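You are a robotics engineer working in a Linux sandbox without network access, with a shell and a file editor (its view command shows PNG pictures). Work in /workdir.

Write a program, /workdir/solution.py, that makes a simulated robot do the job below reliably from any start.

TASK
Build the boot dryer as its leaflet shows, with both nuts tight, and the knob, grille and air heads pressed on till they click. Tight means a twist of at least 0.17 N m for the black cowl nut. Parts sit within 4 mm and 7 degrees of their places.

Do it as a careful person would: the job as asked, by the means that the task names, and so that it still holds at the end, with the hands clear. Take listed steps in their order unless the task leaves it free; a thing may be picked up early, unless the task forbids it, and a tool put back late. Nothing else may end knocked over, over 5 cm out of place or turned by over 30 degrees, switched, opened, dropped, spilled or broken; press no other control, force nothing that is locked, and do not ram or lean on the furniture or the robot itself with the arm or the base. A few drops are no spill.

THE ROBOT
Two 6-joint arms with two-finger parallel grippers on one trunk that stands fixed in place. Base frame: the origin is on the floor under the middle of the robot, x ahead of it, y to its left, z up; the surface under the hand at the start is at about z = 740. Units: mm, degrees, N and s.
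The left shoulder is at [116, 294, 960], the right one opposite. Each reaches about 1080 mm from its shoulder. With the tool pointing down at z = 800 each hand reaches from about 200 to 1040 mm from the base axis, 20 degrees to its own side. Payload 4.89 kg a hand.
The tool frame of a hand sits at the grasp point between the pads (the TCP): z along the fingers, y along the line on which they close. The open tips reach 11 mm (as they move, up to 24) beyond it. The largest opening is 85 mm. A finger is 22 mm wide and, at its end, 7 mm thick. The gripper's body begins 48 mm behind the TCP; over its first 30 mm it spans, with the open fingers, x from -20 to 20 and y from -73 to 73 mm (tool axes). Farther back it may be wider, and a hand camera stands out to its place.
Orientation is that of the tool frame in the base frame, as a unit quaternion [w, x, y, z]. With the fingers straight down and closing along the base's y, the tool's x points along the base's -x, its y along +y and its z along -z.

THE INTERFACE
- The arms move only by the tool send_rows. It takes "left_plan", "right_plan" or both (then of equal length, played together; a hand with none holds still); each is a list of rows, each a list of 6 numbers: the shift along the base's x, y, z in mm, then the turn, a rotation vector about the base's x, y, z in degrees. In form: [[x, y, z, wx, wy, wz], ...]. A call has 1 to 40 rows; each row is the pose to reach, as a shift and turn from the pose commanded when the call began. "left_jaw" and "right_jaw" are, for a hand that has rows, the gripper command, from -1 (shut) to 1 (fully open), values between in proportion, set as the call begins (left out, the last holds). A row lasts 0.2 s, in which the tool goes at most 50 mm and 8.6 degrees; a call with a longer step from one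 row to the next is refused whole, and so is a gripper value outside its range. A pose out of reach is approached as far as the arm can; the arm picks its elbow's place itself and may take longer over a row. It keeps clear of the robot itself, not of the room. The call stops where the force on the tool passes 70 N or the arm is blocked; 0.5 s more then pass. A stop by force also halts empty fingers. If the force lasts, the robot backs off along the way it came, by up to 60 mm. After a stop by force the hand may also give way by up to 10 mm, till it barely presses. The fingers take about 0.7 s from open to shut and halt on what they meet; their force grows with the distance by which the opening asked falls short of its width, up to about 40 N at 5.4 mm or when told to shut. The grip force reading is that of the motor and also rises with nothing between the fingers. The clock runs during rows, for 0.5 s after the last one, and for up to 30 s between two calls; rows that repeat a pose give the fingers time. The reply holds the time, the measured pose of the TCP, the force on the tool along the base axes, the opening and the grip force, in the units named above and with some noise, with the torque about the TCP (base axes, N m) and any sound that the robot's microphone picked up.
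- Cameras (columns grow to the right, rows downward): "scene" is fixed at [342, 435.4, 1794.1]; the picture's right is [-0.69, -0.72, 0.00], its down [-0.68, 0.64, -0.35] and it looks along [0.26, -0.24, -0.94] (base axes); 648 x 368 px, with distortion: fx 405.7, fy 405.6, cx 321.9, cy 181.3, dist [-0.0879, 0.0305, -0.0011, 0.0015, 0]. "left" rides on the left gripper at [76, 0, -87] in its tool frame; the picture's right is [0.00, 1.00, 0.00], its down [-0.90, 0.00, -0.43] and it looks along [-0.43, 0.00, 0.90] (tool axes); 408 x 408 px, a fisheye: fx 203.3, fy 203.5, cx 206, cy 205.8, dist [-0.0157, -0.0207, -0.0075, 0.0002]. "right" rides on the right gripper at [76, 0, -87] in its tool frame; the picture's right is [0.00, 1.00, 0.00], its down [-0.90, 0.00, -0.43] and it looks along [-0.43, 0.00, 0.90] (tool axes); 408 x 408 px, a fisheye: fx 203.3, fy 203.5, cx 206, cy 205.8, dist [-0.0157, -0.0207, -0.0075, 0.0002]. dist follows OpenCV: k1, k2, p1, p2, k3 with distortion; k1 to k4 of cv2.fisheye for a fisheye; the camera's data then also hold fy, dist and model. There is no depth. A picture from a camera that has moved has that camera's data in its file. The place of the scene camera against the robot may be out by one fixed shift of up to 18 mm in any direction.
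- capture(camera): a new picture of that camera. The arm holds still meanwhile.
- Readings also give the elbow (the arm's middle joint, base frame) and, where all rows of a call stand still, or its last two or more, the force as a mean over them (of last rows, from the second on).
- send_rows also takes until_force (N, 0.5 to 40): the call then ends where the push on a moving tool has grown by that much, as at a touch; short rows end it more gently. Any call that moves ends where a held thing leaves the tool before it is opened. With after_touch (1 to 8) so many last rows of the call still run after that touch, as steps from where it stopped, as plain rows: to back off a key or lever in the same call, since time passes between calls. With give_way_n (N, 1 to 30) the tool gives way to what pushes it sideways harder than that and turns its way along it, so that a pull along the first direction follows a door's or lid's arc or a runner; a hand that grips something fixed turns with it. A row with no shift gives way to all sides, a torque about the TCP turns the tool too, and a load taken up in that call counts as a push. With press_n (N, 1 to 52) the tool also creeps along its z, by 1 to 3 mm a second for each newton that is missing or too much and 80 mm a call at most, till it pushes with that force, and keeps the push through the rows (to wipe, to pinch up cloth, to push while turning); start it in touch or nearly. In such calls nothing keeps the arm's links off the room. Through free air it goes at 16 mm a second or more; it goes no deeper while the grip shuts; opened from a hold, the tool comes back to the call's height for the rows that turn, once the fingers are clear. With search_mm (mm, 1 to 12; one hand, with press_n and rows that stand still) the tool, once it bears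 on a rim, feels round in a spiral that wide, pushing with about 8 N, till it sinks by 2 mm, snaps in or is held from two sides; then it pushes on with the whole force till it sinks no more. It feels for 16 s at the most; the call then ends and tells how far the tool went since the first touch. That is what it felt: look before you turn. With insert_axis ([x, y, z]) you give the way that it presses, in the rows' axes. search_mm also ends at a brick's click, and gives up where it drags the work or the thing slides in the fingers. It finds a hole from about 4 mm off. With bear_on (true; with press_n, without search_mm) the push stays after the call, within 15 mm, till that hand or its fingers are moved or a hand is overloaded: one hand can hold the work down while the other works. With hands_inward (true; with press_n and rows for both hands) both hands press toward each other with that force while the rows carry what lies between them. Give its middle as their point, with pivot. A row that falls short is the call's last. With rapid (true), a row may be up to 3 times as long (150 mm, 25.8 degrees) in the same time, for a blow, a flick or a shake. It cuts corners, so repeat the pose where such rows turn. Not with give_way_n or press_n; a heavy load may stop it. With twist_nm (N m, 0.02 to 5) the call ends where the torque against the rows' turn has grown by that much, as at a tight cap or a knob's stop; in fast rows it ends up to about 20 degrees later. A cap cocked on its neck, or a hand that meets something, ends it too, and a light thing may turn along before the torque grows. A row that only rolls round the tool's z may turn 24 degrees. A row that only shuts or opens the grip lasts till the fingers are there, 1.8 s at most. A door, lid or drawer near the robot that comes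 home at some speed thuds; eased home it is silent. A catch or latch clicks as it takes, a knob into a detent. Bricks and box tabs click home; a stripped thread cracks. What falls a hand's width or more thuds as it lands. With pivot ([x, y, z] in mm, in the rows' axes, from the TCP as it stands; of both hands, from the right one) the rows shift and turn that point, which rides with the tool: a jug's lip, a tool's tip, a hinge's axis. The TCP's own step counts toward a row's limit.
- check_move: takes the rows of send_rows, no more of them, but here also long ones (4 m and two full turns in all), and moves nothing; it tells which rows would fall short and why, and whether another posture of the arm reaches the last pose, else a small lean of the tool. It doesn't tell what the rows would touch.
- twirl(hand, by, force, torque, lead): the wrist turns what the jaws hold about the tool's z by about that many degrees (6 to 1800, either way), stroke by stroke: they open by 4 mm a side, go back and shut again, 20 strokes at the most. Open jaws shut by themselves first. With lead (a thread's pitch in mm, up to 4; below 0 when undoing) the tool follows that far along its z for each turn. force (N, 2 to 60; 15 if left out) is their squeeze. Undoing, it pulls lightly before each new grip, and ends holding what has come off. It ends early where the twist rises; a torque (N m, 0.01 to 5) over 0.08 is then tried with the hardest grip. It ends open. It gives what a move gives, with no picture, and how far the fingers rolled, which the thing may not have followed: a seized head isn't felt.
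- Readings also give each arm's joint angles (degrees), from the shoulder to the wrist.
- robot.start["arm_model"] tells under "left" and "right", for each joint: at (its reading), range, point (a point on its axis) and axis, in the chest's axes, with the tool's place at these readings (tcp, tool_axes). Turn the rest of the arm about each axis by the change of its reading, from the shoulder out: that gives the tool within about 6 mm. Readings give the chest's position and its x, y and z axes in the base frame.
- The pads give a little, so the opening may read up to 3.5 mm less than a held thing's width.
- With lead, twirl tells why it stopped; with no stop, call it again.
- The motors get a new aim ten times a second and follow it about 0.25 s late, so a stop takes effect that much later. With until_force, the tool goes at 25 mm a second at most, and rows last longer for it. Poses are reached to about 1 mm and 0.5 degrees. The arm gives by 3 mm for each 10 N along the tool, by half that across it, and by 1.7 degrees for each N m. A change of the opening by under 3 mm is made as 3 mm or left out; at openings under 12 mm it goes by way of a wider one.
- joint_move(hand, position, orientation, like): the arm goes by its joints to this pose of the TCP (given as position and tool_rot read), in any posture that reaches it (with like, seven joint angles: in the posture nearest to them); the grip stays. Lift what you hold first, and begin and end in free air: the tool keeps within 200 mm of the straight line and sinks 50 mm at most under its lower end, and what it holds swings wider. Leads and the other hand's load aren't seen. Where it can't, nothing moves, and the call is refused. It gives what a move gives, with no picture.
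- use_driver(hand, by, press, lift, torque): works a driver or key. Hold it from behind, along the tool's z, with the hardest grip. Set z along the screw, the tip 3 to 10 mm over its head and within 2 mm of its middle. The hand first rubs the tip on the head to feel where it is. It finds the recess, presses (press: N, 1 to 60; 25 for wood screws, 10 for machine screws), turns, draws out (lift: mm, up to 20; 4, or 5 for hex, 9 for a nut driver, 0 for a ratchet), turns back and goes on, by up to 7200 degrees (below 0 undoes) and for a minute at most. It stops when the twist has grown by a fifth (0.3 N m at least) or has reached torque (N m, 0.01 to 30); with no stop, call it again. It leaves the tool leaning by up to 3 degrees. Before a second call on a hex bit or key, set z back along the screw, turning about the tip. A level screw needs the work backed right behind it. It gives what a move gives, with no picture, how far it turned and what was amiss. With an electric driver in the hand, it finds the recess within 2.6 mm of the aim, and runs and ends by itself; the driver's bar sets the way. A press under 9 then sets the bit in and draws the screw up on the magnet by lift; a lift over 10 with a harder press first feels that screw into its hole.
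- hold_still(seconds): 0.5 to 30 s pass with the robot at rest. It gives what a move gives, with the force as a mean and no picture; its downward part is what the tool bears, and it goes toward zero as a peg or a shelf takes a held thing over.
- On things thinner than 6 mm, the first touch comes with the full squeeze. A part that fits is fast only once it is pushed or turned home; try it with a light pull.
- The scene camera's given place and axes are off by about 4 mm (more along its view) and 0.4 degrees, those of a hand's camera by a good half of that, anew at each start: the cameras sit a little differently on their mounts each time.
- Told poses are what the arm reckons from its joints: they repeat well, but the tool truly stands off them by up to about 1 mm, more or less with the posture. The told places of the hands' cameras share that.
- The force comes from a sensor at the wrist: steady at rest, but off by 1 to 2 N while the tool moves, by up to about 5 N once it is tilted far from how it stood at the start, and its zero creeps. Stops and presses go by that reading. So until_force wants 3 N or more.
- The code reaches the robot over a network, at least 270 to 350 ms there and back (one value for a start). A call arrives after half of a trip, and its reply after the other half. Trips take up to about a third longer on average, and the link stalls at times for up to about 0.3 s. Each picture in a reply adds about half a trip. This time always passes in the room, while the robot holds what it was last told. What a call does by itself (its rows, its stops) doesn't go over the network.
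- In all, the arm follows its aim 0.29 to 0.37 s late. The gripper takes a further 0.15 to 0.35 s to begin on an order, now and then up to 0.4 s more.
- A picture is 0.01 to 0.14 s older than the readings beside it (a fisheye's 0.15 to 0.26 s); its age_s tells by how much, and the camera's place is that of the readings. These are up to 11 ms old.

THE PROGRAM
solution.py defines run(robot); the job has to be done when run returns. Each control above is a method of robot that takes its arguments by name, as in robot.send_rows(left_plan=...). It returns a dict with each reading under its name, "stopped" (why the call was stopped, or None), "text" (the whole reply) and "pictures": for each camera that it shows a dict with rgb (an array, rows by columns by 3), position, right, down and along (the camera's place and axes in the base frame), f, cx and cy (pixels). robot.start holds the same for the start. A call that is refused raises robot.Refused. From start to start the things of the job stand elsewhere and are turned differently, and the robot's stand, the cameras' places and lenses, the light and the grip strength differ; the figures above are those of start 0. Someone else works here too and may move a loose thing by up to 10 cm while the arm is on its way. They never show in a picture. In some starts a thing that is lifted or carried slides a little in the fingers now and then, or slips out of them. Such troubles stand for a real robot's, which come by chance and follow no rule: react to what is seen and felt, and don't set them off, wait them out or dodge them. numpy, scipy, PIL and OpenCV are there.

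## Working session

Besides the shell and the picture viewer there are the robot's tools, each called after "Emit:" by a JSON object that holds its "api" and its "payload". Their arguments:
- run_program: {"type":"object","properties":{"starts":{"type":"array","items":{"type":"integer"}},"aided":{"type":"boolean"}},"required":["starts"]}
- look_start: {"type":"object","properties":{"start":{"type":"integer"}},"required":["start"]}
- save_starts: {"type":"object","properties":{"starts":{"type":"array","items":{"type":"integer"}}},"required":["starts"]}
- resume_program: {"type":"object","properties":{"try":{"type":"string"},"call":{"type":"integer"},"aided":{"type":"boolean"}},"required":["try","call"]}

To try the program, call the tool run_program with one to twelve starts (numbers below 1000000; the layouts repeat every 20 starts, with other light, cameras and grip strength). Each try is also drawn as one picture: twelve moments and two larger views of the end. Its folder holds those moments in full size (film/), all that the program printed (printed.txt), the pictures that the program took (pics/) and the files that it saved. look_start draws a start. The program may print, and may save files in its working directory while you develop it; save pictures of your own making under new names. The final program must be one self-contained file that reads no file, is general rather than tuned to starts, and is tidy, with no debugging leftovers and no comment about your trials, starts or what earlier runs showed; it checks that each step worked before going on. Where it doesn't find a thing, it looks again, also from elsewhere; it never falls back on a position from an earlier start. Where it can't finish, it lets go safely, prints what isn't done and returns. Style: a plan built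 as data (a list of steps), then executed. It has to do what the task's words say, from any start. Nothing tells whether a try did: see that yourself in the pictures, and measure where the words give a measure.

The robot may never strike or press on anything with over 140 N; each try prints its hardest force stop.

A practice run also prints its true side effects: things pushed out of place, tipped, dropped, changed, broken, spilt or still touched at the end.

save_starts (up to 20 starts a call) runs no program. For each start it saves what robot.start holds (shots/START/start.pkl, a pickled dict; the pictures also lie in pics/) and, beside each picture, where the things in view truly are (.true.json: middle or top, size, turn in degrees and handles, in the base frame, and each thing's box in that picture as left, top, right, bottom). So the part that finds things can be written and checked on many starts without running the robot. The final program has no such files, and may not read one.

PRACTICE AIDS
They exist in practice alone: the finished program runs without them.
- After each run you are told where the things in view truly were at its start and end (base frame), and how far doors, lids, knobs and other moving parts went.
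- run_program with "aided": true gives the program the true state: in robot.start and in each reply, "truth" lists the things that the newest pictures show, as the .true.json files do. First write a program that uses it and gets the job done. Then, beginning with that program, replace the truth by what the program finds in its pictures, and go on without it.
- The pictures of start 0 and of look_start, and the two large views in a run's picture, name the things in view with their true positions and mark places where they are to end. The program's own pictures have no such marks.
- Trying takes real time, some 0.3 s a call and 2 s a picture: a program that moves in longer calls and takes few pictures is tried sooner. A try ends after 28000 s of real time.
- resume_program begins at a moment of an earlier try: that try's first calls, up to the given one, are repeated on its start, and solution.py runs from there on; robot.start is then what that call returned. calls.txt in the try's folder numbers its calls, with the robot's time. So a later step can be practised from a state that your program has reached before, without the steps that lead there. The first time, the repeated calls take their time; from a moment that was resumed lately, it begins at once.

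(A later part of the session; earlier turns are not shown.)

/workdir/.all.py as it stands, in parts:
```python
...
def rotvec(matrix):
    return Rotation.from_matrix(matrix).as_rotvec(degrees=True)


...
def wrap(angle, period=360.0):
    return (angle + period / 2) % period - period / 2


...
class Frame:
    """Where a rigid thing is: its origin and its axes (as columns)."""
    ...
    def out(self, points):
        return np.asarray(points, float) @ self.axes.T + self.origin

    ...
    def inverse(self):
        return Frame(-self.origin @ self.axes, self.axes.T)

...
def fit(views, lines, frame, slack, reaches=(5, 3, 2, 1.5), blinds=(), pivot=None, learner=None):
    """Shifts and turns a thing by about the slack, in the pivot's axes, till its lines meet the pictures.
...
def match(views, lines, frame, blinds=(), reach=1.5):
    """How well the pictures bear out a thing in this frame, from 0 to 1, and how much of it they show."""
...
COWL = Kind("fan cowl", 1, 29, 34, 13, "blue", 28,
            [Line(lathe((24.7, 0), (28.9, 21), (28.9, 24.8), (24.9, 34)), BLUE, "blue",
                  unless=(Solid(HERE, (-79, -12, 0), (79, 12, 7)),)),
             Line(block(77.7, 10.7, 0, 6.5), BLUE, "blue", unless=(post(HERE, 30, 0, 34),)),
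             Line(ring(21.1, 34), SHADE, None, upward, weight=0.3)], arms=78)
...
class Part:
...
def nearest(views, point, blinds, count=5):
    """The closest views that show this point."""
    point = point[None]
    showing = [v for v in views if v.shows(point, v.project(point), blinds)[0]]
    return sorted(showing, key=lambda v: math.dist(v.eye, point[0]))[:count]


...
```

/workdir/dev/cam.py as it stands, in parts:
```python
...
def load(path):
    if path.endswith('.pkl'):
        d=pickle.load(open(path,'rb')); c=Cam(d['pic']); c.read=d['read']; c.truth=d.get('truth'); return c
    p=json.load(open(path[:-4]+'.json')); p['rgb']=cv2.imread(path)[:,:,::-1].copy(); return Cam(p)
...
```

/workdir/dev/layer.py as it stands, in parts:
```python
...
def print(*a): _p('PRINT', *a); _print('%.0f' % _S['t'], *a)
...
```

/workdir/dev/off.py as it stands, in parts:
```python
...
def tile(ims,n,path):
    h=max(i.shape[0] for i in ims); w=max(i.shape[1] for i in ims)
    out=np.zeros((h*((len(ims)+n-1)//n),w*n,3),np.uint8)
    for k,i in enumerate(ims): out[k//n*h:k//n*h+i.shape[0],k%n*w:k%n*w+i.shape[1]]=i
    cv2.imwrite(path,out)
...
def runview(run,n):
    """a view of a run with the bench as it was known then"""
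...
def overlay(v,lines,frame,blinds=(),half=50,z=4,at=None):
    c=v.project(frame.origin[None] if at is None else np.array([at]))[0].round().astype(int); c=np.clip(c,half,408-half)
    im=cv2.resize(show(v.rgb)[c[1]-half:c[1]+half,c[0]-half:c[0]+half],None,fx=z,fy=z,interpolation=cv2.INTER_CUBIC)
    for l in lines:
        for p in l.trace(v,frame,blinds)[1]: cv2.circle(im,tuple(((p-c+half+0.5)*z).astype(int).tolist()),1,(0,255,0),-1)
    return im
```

View /workdir/pics/m.png

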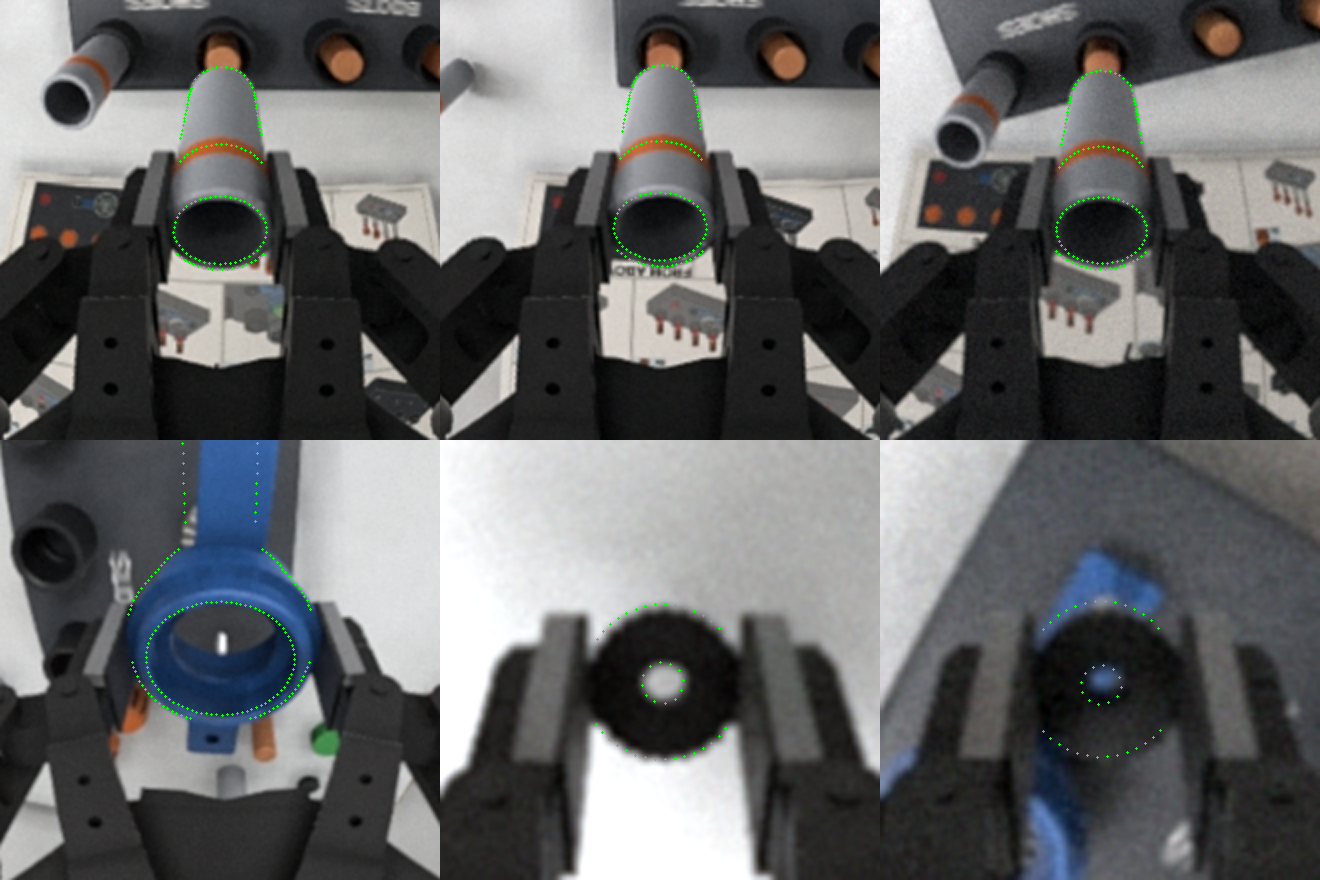

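```bash
cd /workdir/dev && cat > t32.py <<'E'
from off import *
ims=[]
for run,n in (('015_start118',62),('015_start100',66),('015_start101',61)):
    v=runview(run,n); a=v.arm
    if not a.load: v=runview(run,n+1); a=v.arm
    k=a.load.kind; f=v.tool@a.load.frame; v.rgb=v.rgb**0.6
    ims.append(overlay(v,[],f,(),45,5,at=f.out([0,0,k.height-4])))
    ims.append(overlay(v,k.lines,f,(),45,5,at=f.out([0,0,k.height-4])))
tile(ims[::2]+ims[1::2],3,'/workdir/pics/m.png')
E
OMP_NUM_THREADS=1 python t32.py
```

```text
(no output)
```

View /workdir/pics/m.png

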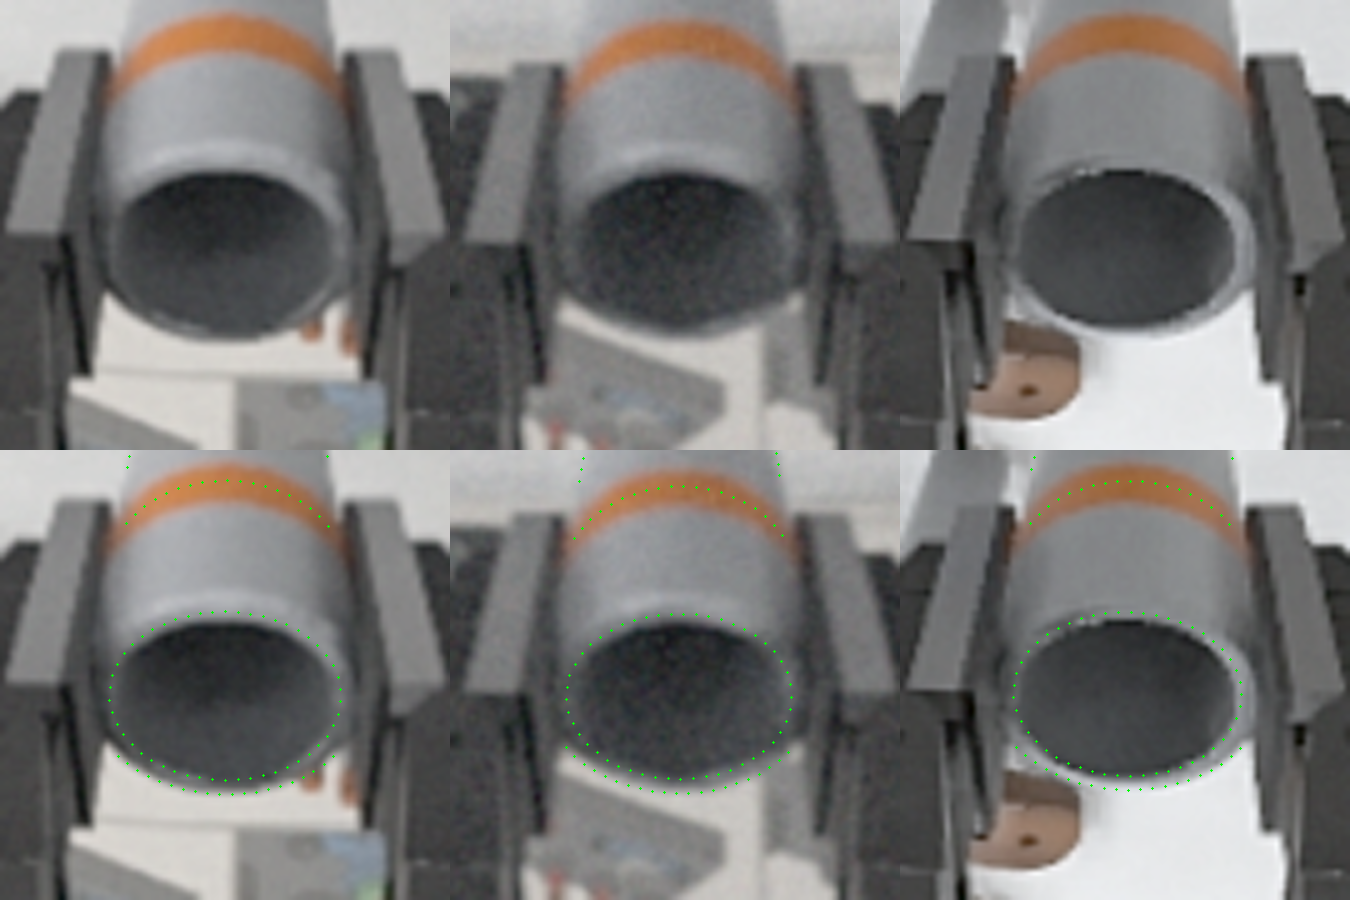

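```bash
cd /workdir/dev && cat > inhand.py <<'E'
from off import *
import re
def inhand(runs):
    """first in-hand view after every pick"""
    out=[]
    for run in runs:
        fresh=False
        for f in sorted(glob.glob(f'/workdir/runs/{run}/v*.pkl')):
            d=pickle.load(open(f,'rb'))
            if d['load'] and not fresh: out.append((run,int(f[-7:-4])))
            fresh=bool(d['load'])
    return out
RUNS=[os.path.basename(r) for r in sorted(glob.glob('/workdir/runs/01[5-9]_*'))]
def measure(v,lines=None):
    a=v.arm; kind=a.load.kind; part=Part(kind,v.tool@a.load.frame); lines=lines or kind.lines
    frame=fit([v],lines,part.frame,(1,0.3,2,0.3,2,3*bool(kind.arms)),(6,4,2,1.5),pivot=Frame(part.pinch,v.tool.axes))
    new=Part(kind,v.tool.inverse()@frame)
    return np.r_[new.pinch-a.load.pinch,rotvec(new.frame.axes@a.load.frame.axes.T),match([v],lines,frame)[0]],frame
if __name__=='__main__':
    np.set_printoptions(suppress=True,precision=1,linewidth=200)
    R={}
    for run,n in inhand(RUNS):
        v=runview(run,n); r,f=measure(v); k=v.arm.load.kind
        T=[t for t in v.truth or [] if t['name'].endswith(k.name)]; p=Part(k,v.tool@v.arm.load.frame)
        t=min(T,key=lambda t:math.dist(t['centre'],p.middle)) if T else None
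        e=(np.array(t['centre'])-p.middle)@v.tool.axes if t and math.dist(t['centre'],p.middle)<20 else np.full(3,np.nan)
        R.setdefault(k.name,[]).append((run[4:],n,r,e,t and t.get('tilt')))
    for k,L in R.items():
        M=np.array([l[2] for l in L]); med=np.median(M,0)
        print(k,len(L),'median',med,'mad',1.5*np.median(np.abs(M-med),0),'min m %.2f'%M[:,6].min())
        for l in L:
            if (np.abs(l[2]-med)[:6]>(1.2,1,1.8,1,1.6,1.5)).any() or np.nanmax(np.abs(np.r_[l[3],0]))>2.6: print('     ',*l)
E
OMP_NUM_THREADS=1 python inhand.py
```

```text
heat knob 12 median [-0.   0.2 -0.1 -0.  -0.1 -0.   0.9] mad [0.2 0.1 0.3 0.  0.1 0.  0. ] min m 0.82
fan wheel 12 median [ 0.3  0.2 -1.   0.   0.6  0.   0.9] mad [0.3 0.2 0.4 0.  0.2 0.  0. ] min m 0.72
fan cowl 12 median [-0.1  0.4 -0.6 -0.  -0.1  0.2  0.8] mad [0.2 0.1 0.5 0.  0.5 0.2 0.2] min m 0.67
cowl nut 30 median [-0.2  0.1 -0.3 -0.   0.2 -0.   0.9] mad [0.3 0.1 0.3 0.  0.2 0.  0.1] min m 0.30
dust filter 11 median [-0.7  0.1  0.5 -0.   0.2  0.   0.9] mad [0.3 0.3 0.2 0.1 0.3 0.  0. ] min m 0.86
fan grille 11 median [ 0.5  0.1 -1.8 -0.   1.4 -0.   0.9] mad [0.5 0.2 0.2 0.  0.4 0.  0. ] min m 0.84
      start103 39 [ 1.2  0.2 -2.2 -0.  -0.4 -0.   0.9] [ 0.3 -0.2 -0.5] 0
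      start116 36 [ 1.7 -0.5 -1.9 -0.  -0.  -0.   0.9] [ 2.2 -0.5  0.1] 0
cedar cartridge 44 median [-0.   0.  -0.4 -0.   0.4  0.   0.9] mad [0.1 0.1 0.4 0.1 0.2 0.  0.1] min m 0.44
      start100 54 [0.5 0.  1.5 0.  0.2 0.  1. ] [1.6 0.4 1.4] 0
short air tube 19 median [ 0.1  0.1 -1.2  0.   0.  -0.   0.8] mad [0.4 0.2 1.1 0.1 0.2 0.  0.1] min m 0.58
      start118 62 [ 1.   0.  -3.2 -0.1 -1.2 -0.   0.7] [0.7 0.1 0.2] 1
long air tube 14 median [ 0.   0.2 -0.4  0.1  0.2  0.   0.8] mad [0.6 0.4 0.5 0.2 0.2 0.  0.1] min m 0.65
air head 28 median [-0.   0.1 -0.8 -0.   0.4  0.   0.8] mad [0.2 0.3 0.3 0.  0.2 0.  0.1] min m 0.74
```

```bash
cd /workdir/dev && cat > t33.py <<'E'
from inhand import *
np.set_printoptions(suppress=True,precision=1,linewidth=200)
for run,n in inhand(RUNS+[os.path.basename(r) for r in sorted(glob.glob('/workdir/runs/014_*'))]):
    d=pickle.load(open(f'/workdir/runs/{run}/v{n:03d}.pkl','rb'))
    if d['load'][0]!='fan cowl': continue
    v=runview(run,n); r,f=measure(v); p=Part(COWL,v.tool@v.arm.load.frame)
    t=[t for t in v.truth if t['name']=='fan cowl'][0]
    print(run,n,r,'true yaw err %.1f'%wrap(t['turn']-p.frame.yaw,180),t.get('tilt'),(np.array(t['centre'])-p.middle)@v.tool.axes,[round(match([v],[l],f)[0],2) for l in COWL.lines])
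print(t)
E
OMP_NUM_THREADS=1 python t33.py 2>&1 | tail -24
```

```text
Traceback (most recent call last):
  File "/workdir/dev/t33.py", line 8, in <module>
    print(run,n,r,'true yaw err %.1f'%wrap(t['turn']-p.frame.yaw,180),t.get('tilt'),(np.array(t['centre'])-p.middle)@v.tool.axes,[round(match([v],[l],f)[0],2) for l in COWL.lines])
                                           ~^^^^^^^^
KeyError: 'turn'
```

```bash
cd /workdir/dev && python -c "
import pickle
print(pickle.load(open('/workdir/runs/015_start115/v019.pkl','rb'))['truth'][:3])"
```

```text
[{'name': 'fan wheel', 'centre': [634.0, 285.0, 804.0], 'size': [38.0, 38.0, 14.0], 'yaw': 136.0, 'tilt': 0, 'foot_top_z': [797.0, 811.0]}, {'name': 'fan cowl', 'centre': [633.0, 284.0, 884.0], 'size': [156.0, 58.0, 34.0], 'yaw': -95.0, 'tilt': 1, 'foot_top_z': [867.0, 902.0]}, {'name': 'dust filter', 'centre': [531.0, 508.0, 748.0], 'size': [41.0, 41.0, 16.0], 'yaw': 176.0, 'tilt': 0, 'foot_top_z': [740.0, 756.0]}]
```

```bash
cd /workdir/dev && sed -i "s/t\['turn'\]/t['yaw']/; \$d" t33.py && OMP_NUM_THREADS=1 python t33.py 2>&1 | tail -24; python - <<'E'
import pickle
for n in (17,18):
    d=pickle.load(open(f'/workdir/runs/015_start115/v{n:03d}.pkl','rb')); print([t for t in d['truth'] if t['name']=='fan cowl'])
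E
```

```text
015_start100 22 [-0.3  0.3 -0.3  0.   0.1  0.3  0.9] true yaw err 0.1 1 [0.4 0.2 0.2] [np.float64(0.81), np.float64(0.92), np.float64(0.74)]
015_start101 19 [-0.1  0.5 -0.6 -0.1 -0.3  0.2  0.8] true yaw err 0.4 0 [0.4 0.5 0.1] [np.float64(0.84), np.float64(0.67), np.float64(0.8)]
015_start103 19 [-0.1  0.5 -0.3  0.  -0.5  0.1  0.9] true yaw err 0.2 0 [-0.3  0.4 -0.2] [np.float64(0.89), np.float64(0.93), np.float64(0.91)]
015_start111 22 [-0.   0.5 -0.3 -0.   0.2 -0.1  0.8] true yaw err -0.1 1 [ 0.3  0.3 -0.1] [np.float64(0.85), np.float64(0.81), np.float64(0.52)]
015_start112 25 [-0.1  0.6 -0.4 -0.  -0.5  0.5  0.9] true yaw err -0.1 0 [1.1 0.2 0.1] [np.float64(0.85), np.float64(0.91), np.float64(0.91)]
015_start113 22 [-0.5  0.1 -0.9 -0.   0.6  0.1  0.7] true yaw err -0.2 0 [0.2 0.6 0.4] [np.float64(0.6), np.float64(0.95), np.float64(0.41)]
015_start114 19 [-0.3  0.4 -1.5 -0.1  0.7  0.5  0.7] true yaw err 0.4 1 [-0.4  0.2 -0.2] [np.float64(0.55), np.float64(0.93), np.float64(0.49)]
015_start115 19 [ 0.3  0.8 -1.1 -0.  -0.6 -0.5  0.7] true yaw err -4.9 1 [ 0.9  0.1 -0.8] [np.float64(0.89), np.float64(0.11), np.float64(0.87)]
015_start116 19 [ 0.1 -0.2 -0.7  0.   0.  -0.2  0.9] true yaw err -0.2 0 [-0.  -0.1 -0.4] [np.float64(0.84), np.float64(0.95), np.float64(0.84)]
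015_start117 19 [-0.4  0.4 -0.2 -0.  -0.3  0.1  0.9] true yaw err 0.1 0 [0.7 0.8 0.5] [np.float64(0.89), np.float64(0.93), np.float64(0.89)]
015_start118 19 [ 0.1  0.4 -1.4 -0.1 -0.3  0.2  0.8] true yaw err 0.0 0 [ 0.3  0.5 -0.7] [np.float64(0.84), np.float64(0.73), np.float64(0.66)]
015_start119 19 [ 0.   0.4 -1.2 -0.   1.4  0.2  0.7] true yaw err -0.0 0 [ 1.  -0.6  0.5] [np.float64(0.68), np.float64(0.92), np.float64(0.29)]
014_start1 19 [ 0.1  0.6 -0.5 -0.  -0.6  0.6  0.8] true yaw err 0.2 0 [-0.   0.8  0.3] [np.float64(0.81), np.float64(0.66), np.float64(0.67)]
014_start10 26 [ 0.   0.1 -0.4 -0.   1.2 -0.1  0.7] true yaw err 0.1 0 [ 1.7  0.9 -0.2] [np.float64(0.79), np.float64(0.94), np.float64(0.26)]
014_start4 19 [ 0.6  0.7 -0.7 -0.1 -0.   0.4  0.9] true yaw err 0.1 0 [ 1.3  0.6 -0.2] [np.float64(0.87), np.float64(0.92), np.float64(0.86)]
014_start5 19 [ 0.8  1.   4.8 -0.1 -0.4  0.6  0.9] true yaw err 0.3 2 [0.3 0.2 5.9] [np.float64(0.82), np.float64(0.87), np.float64(0.94)]
014_start6 22 [ 0.6  0.6 -0.  -0.  -0.5  0.2  0.9] true yaw err -0.2 0 [0.  0.4 0.5] [np.float64(0.86), np.float64(0.93), np.float64(0.88)]
014_start7 19 [-0.2  0.6 -0.6 -0.1 -0.4 -0.4  0.9] true yaw err 0.2 0 [-1.2 -0.1 -0.1] [np.float64(0.89), np.float64(0.92), np.float64(0.88)]
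014_start8 19 [-0.1  0.7 -0.4 -0.1 -0.5  0.3  0.9] true yaw err -0.0 1 [ 0.6 -0.5 -0.4] [np.float64(0.84), np.float64(0.93), np.float64(0.93)]
014_start9 19 [ 0.4  0.6 -0.2 -0.1 -0.1  0.2  0.9] true yaw err 0.2 1 [ 0.7  0.3 -0.5] [np.float64(0.9), np.float64(0.92), np.float64(0.88)]
[{'name': 'fan cowl', 'centre': [472.0, 290.0, 757.0], 'size': [156.0, 58.0, 34.0], 'yaw': -56.0, 'tilt': 0, 'foot_top_z': [740.0, 774.0]}]
[{'name': 'fan cowl', 'centre': [472.0, 290.0, 757.0], 'size': [156.0, 58.0, 34.0], 'yaw': -56.0, 'tilt': 0, 'foot_top_z': [740.0, 774.0]}]
```

```bash
cd /workdir/dev && cat > t34.py <<'E'
from off import *
ims=[]
for run,c,n0 in (('015_start117',(604,-127,750),50),('015_start119',(609,586,755),64)):
    vs=[runview(run,n) for n in range(n0,n0+14)]; c=np.array(c,float)
    for v in nearest(vs,c,(),3): ims.append(overlay(v,[],Frame(c),(),40 if c[1]<0 else 55,11 if 0 else (5 if c[1]<0 else 4)))
    print([t for t in vs[-1].truth+vs[3].truth+vs[8].truth if t['tilt']>5][:1])
tile(ims,3,'/workdir/pics/m.png')
E
OMP_NUM_THREADS=1 python t34.py
```

```text
[{'name': 'cedar cartridge', 'centre': [604.0, -127.0, 750.0], 'size': [20.0, 20.0, 42.0], 'yaw': 145.0, 'tilt': 90, 'foot_top_z': [739.0, 761.0]}]
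[{'name': 'short air tube', 'centre': [609.0, 586.0, 755.0], 'size': [30.0, 30.0, 90.0], 'yaw': -141.0, 'tilt': 90, 'foot_top_z': [736.0, 774.0]}]
```

View /workdir/pics/m.png

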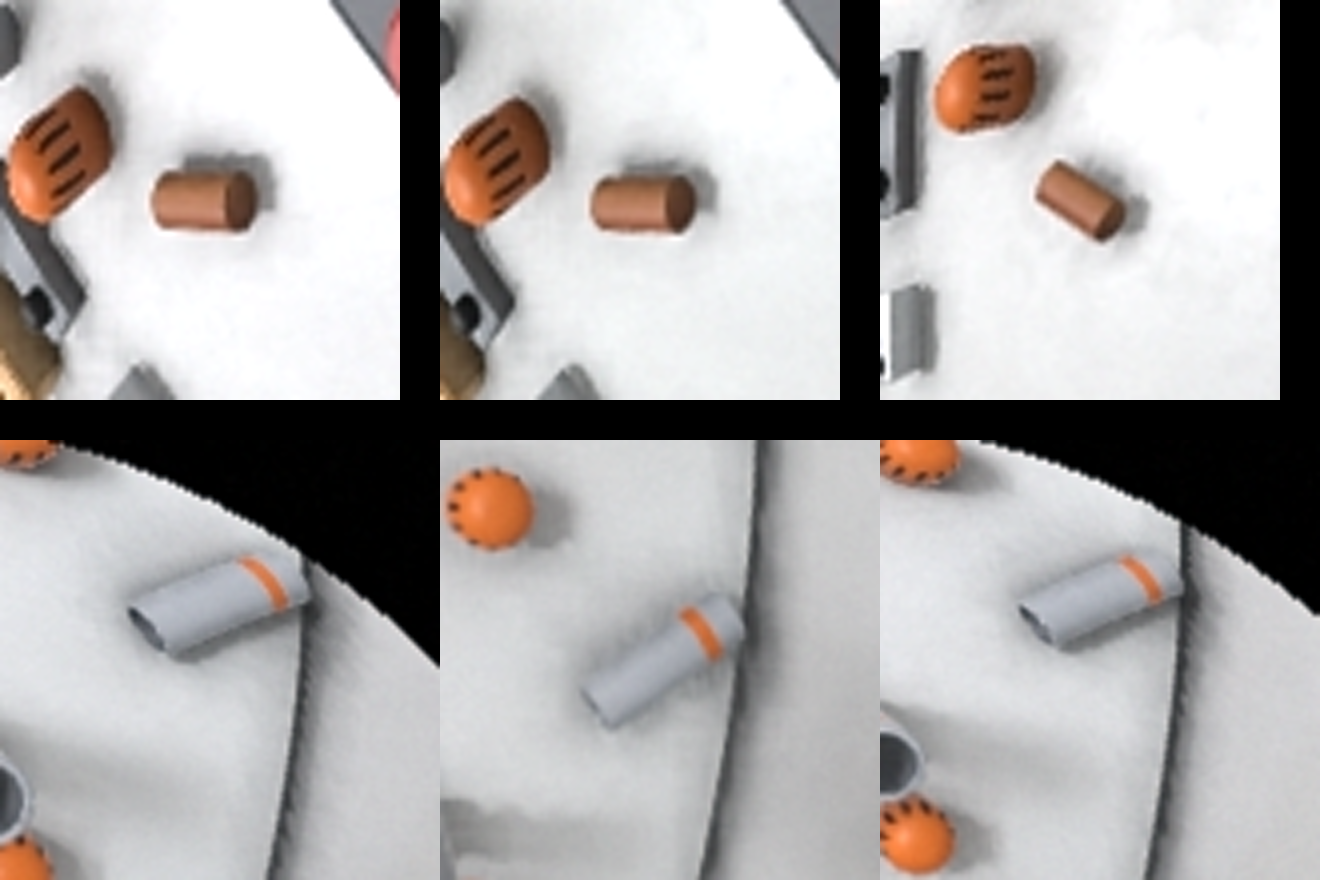

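```bash
cd /workdir && tail -32 runs/015_start119/log.txt | grep -v "^ *File\|^    [a-z~]" | cut -c1-260 | head -20; cd dev; python - <<'E'
from off import *
np.set_printoptions(suppress=True,precision=0)
fs=sorted(glob.glob('/workdir/runs/015_start119/v*.pkl'))
for f in fs[-4:]:
    v=runview('015_start119',int(f[-7:-4])); print(v.n,v.arm.pose,v.arm.angles)
print(v.arm.limits)
E
grep -c "check_move" ../runs/015_*/log.txt | tr '\n' ' '; grep -h "check_move" ../runs/015_*/log.txt | cut -c20-230 | sort | uniq -c | sort -rn | head -5
```

```text
<run_path>.Trouble: no short air tube is in sight

During handling of the above exception, another exception occurred:

Traceback (most recent call last):
<run_path>.Trouble: there is no free way

  1073 #441 END cpu 44
109 [ 754.  200. 1174.    0.    0.  -20.] [  8.  20.  68. 109.  93.   8.]
110 [ 673.  260. 1174.   90.    0.   -0.] [ 2. 18. 65. 83. 90. 92.]
111 [ 602.  420. 1174.    0.    0.    0.] [-14.   5.  80.  85.  90. -14.]
112 [ 754.  420. 1174.    0.    0.  -20.] [-13.  15.  76. 110.  86. -12.]
[[-170.  -95.    2.  -66. -170. -175.]
 [ 170.  112.  164.  273.  170.  175.]]
../runs/015_start100/log.txt:0 ../runs/015_start101/log.txt:0 ../runs/015_start103/log.txt:2 ../runs/015_start111/log.txt:0 ../runs/015_start112/log.txt:0 ../runs/015_start113/log.txt:0 ../runs/015_start114/log.txt:0 ../runs/015_start115/log.txt:0 ../runs/015_start116/log.txt:0 ../runs/015_start117/log.txt:0 ../runs/015_start118/log.txt:0 ../runs/015_start119/log.txt:0       1 k_move: left hand would fall short: row 5 (row 5: the arm would meet the robot's body; short by 17.0 mm and 0.0 degrees; no clear posture reaches the last pose from here; it does with the tool turned by [-13.
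      1 k_move: left hand would fall short: row 4 (row 4: the arm would meet the robot's body; short by 17.0 mm and 0.0 degrees; no clear posture reaches the last pose from here; it does with the tool turned by [-13.
```

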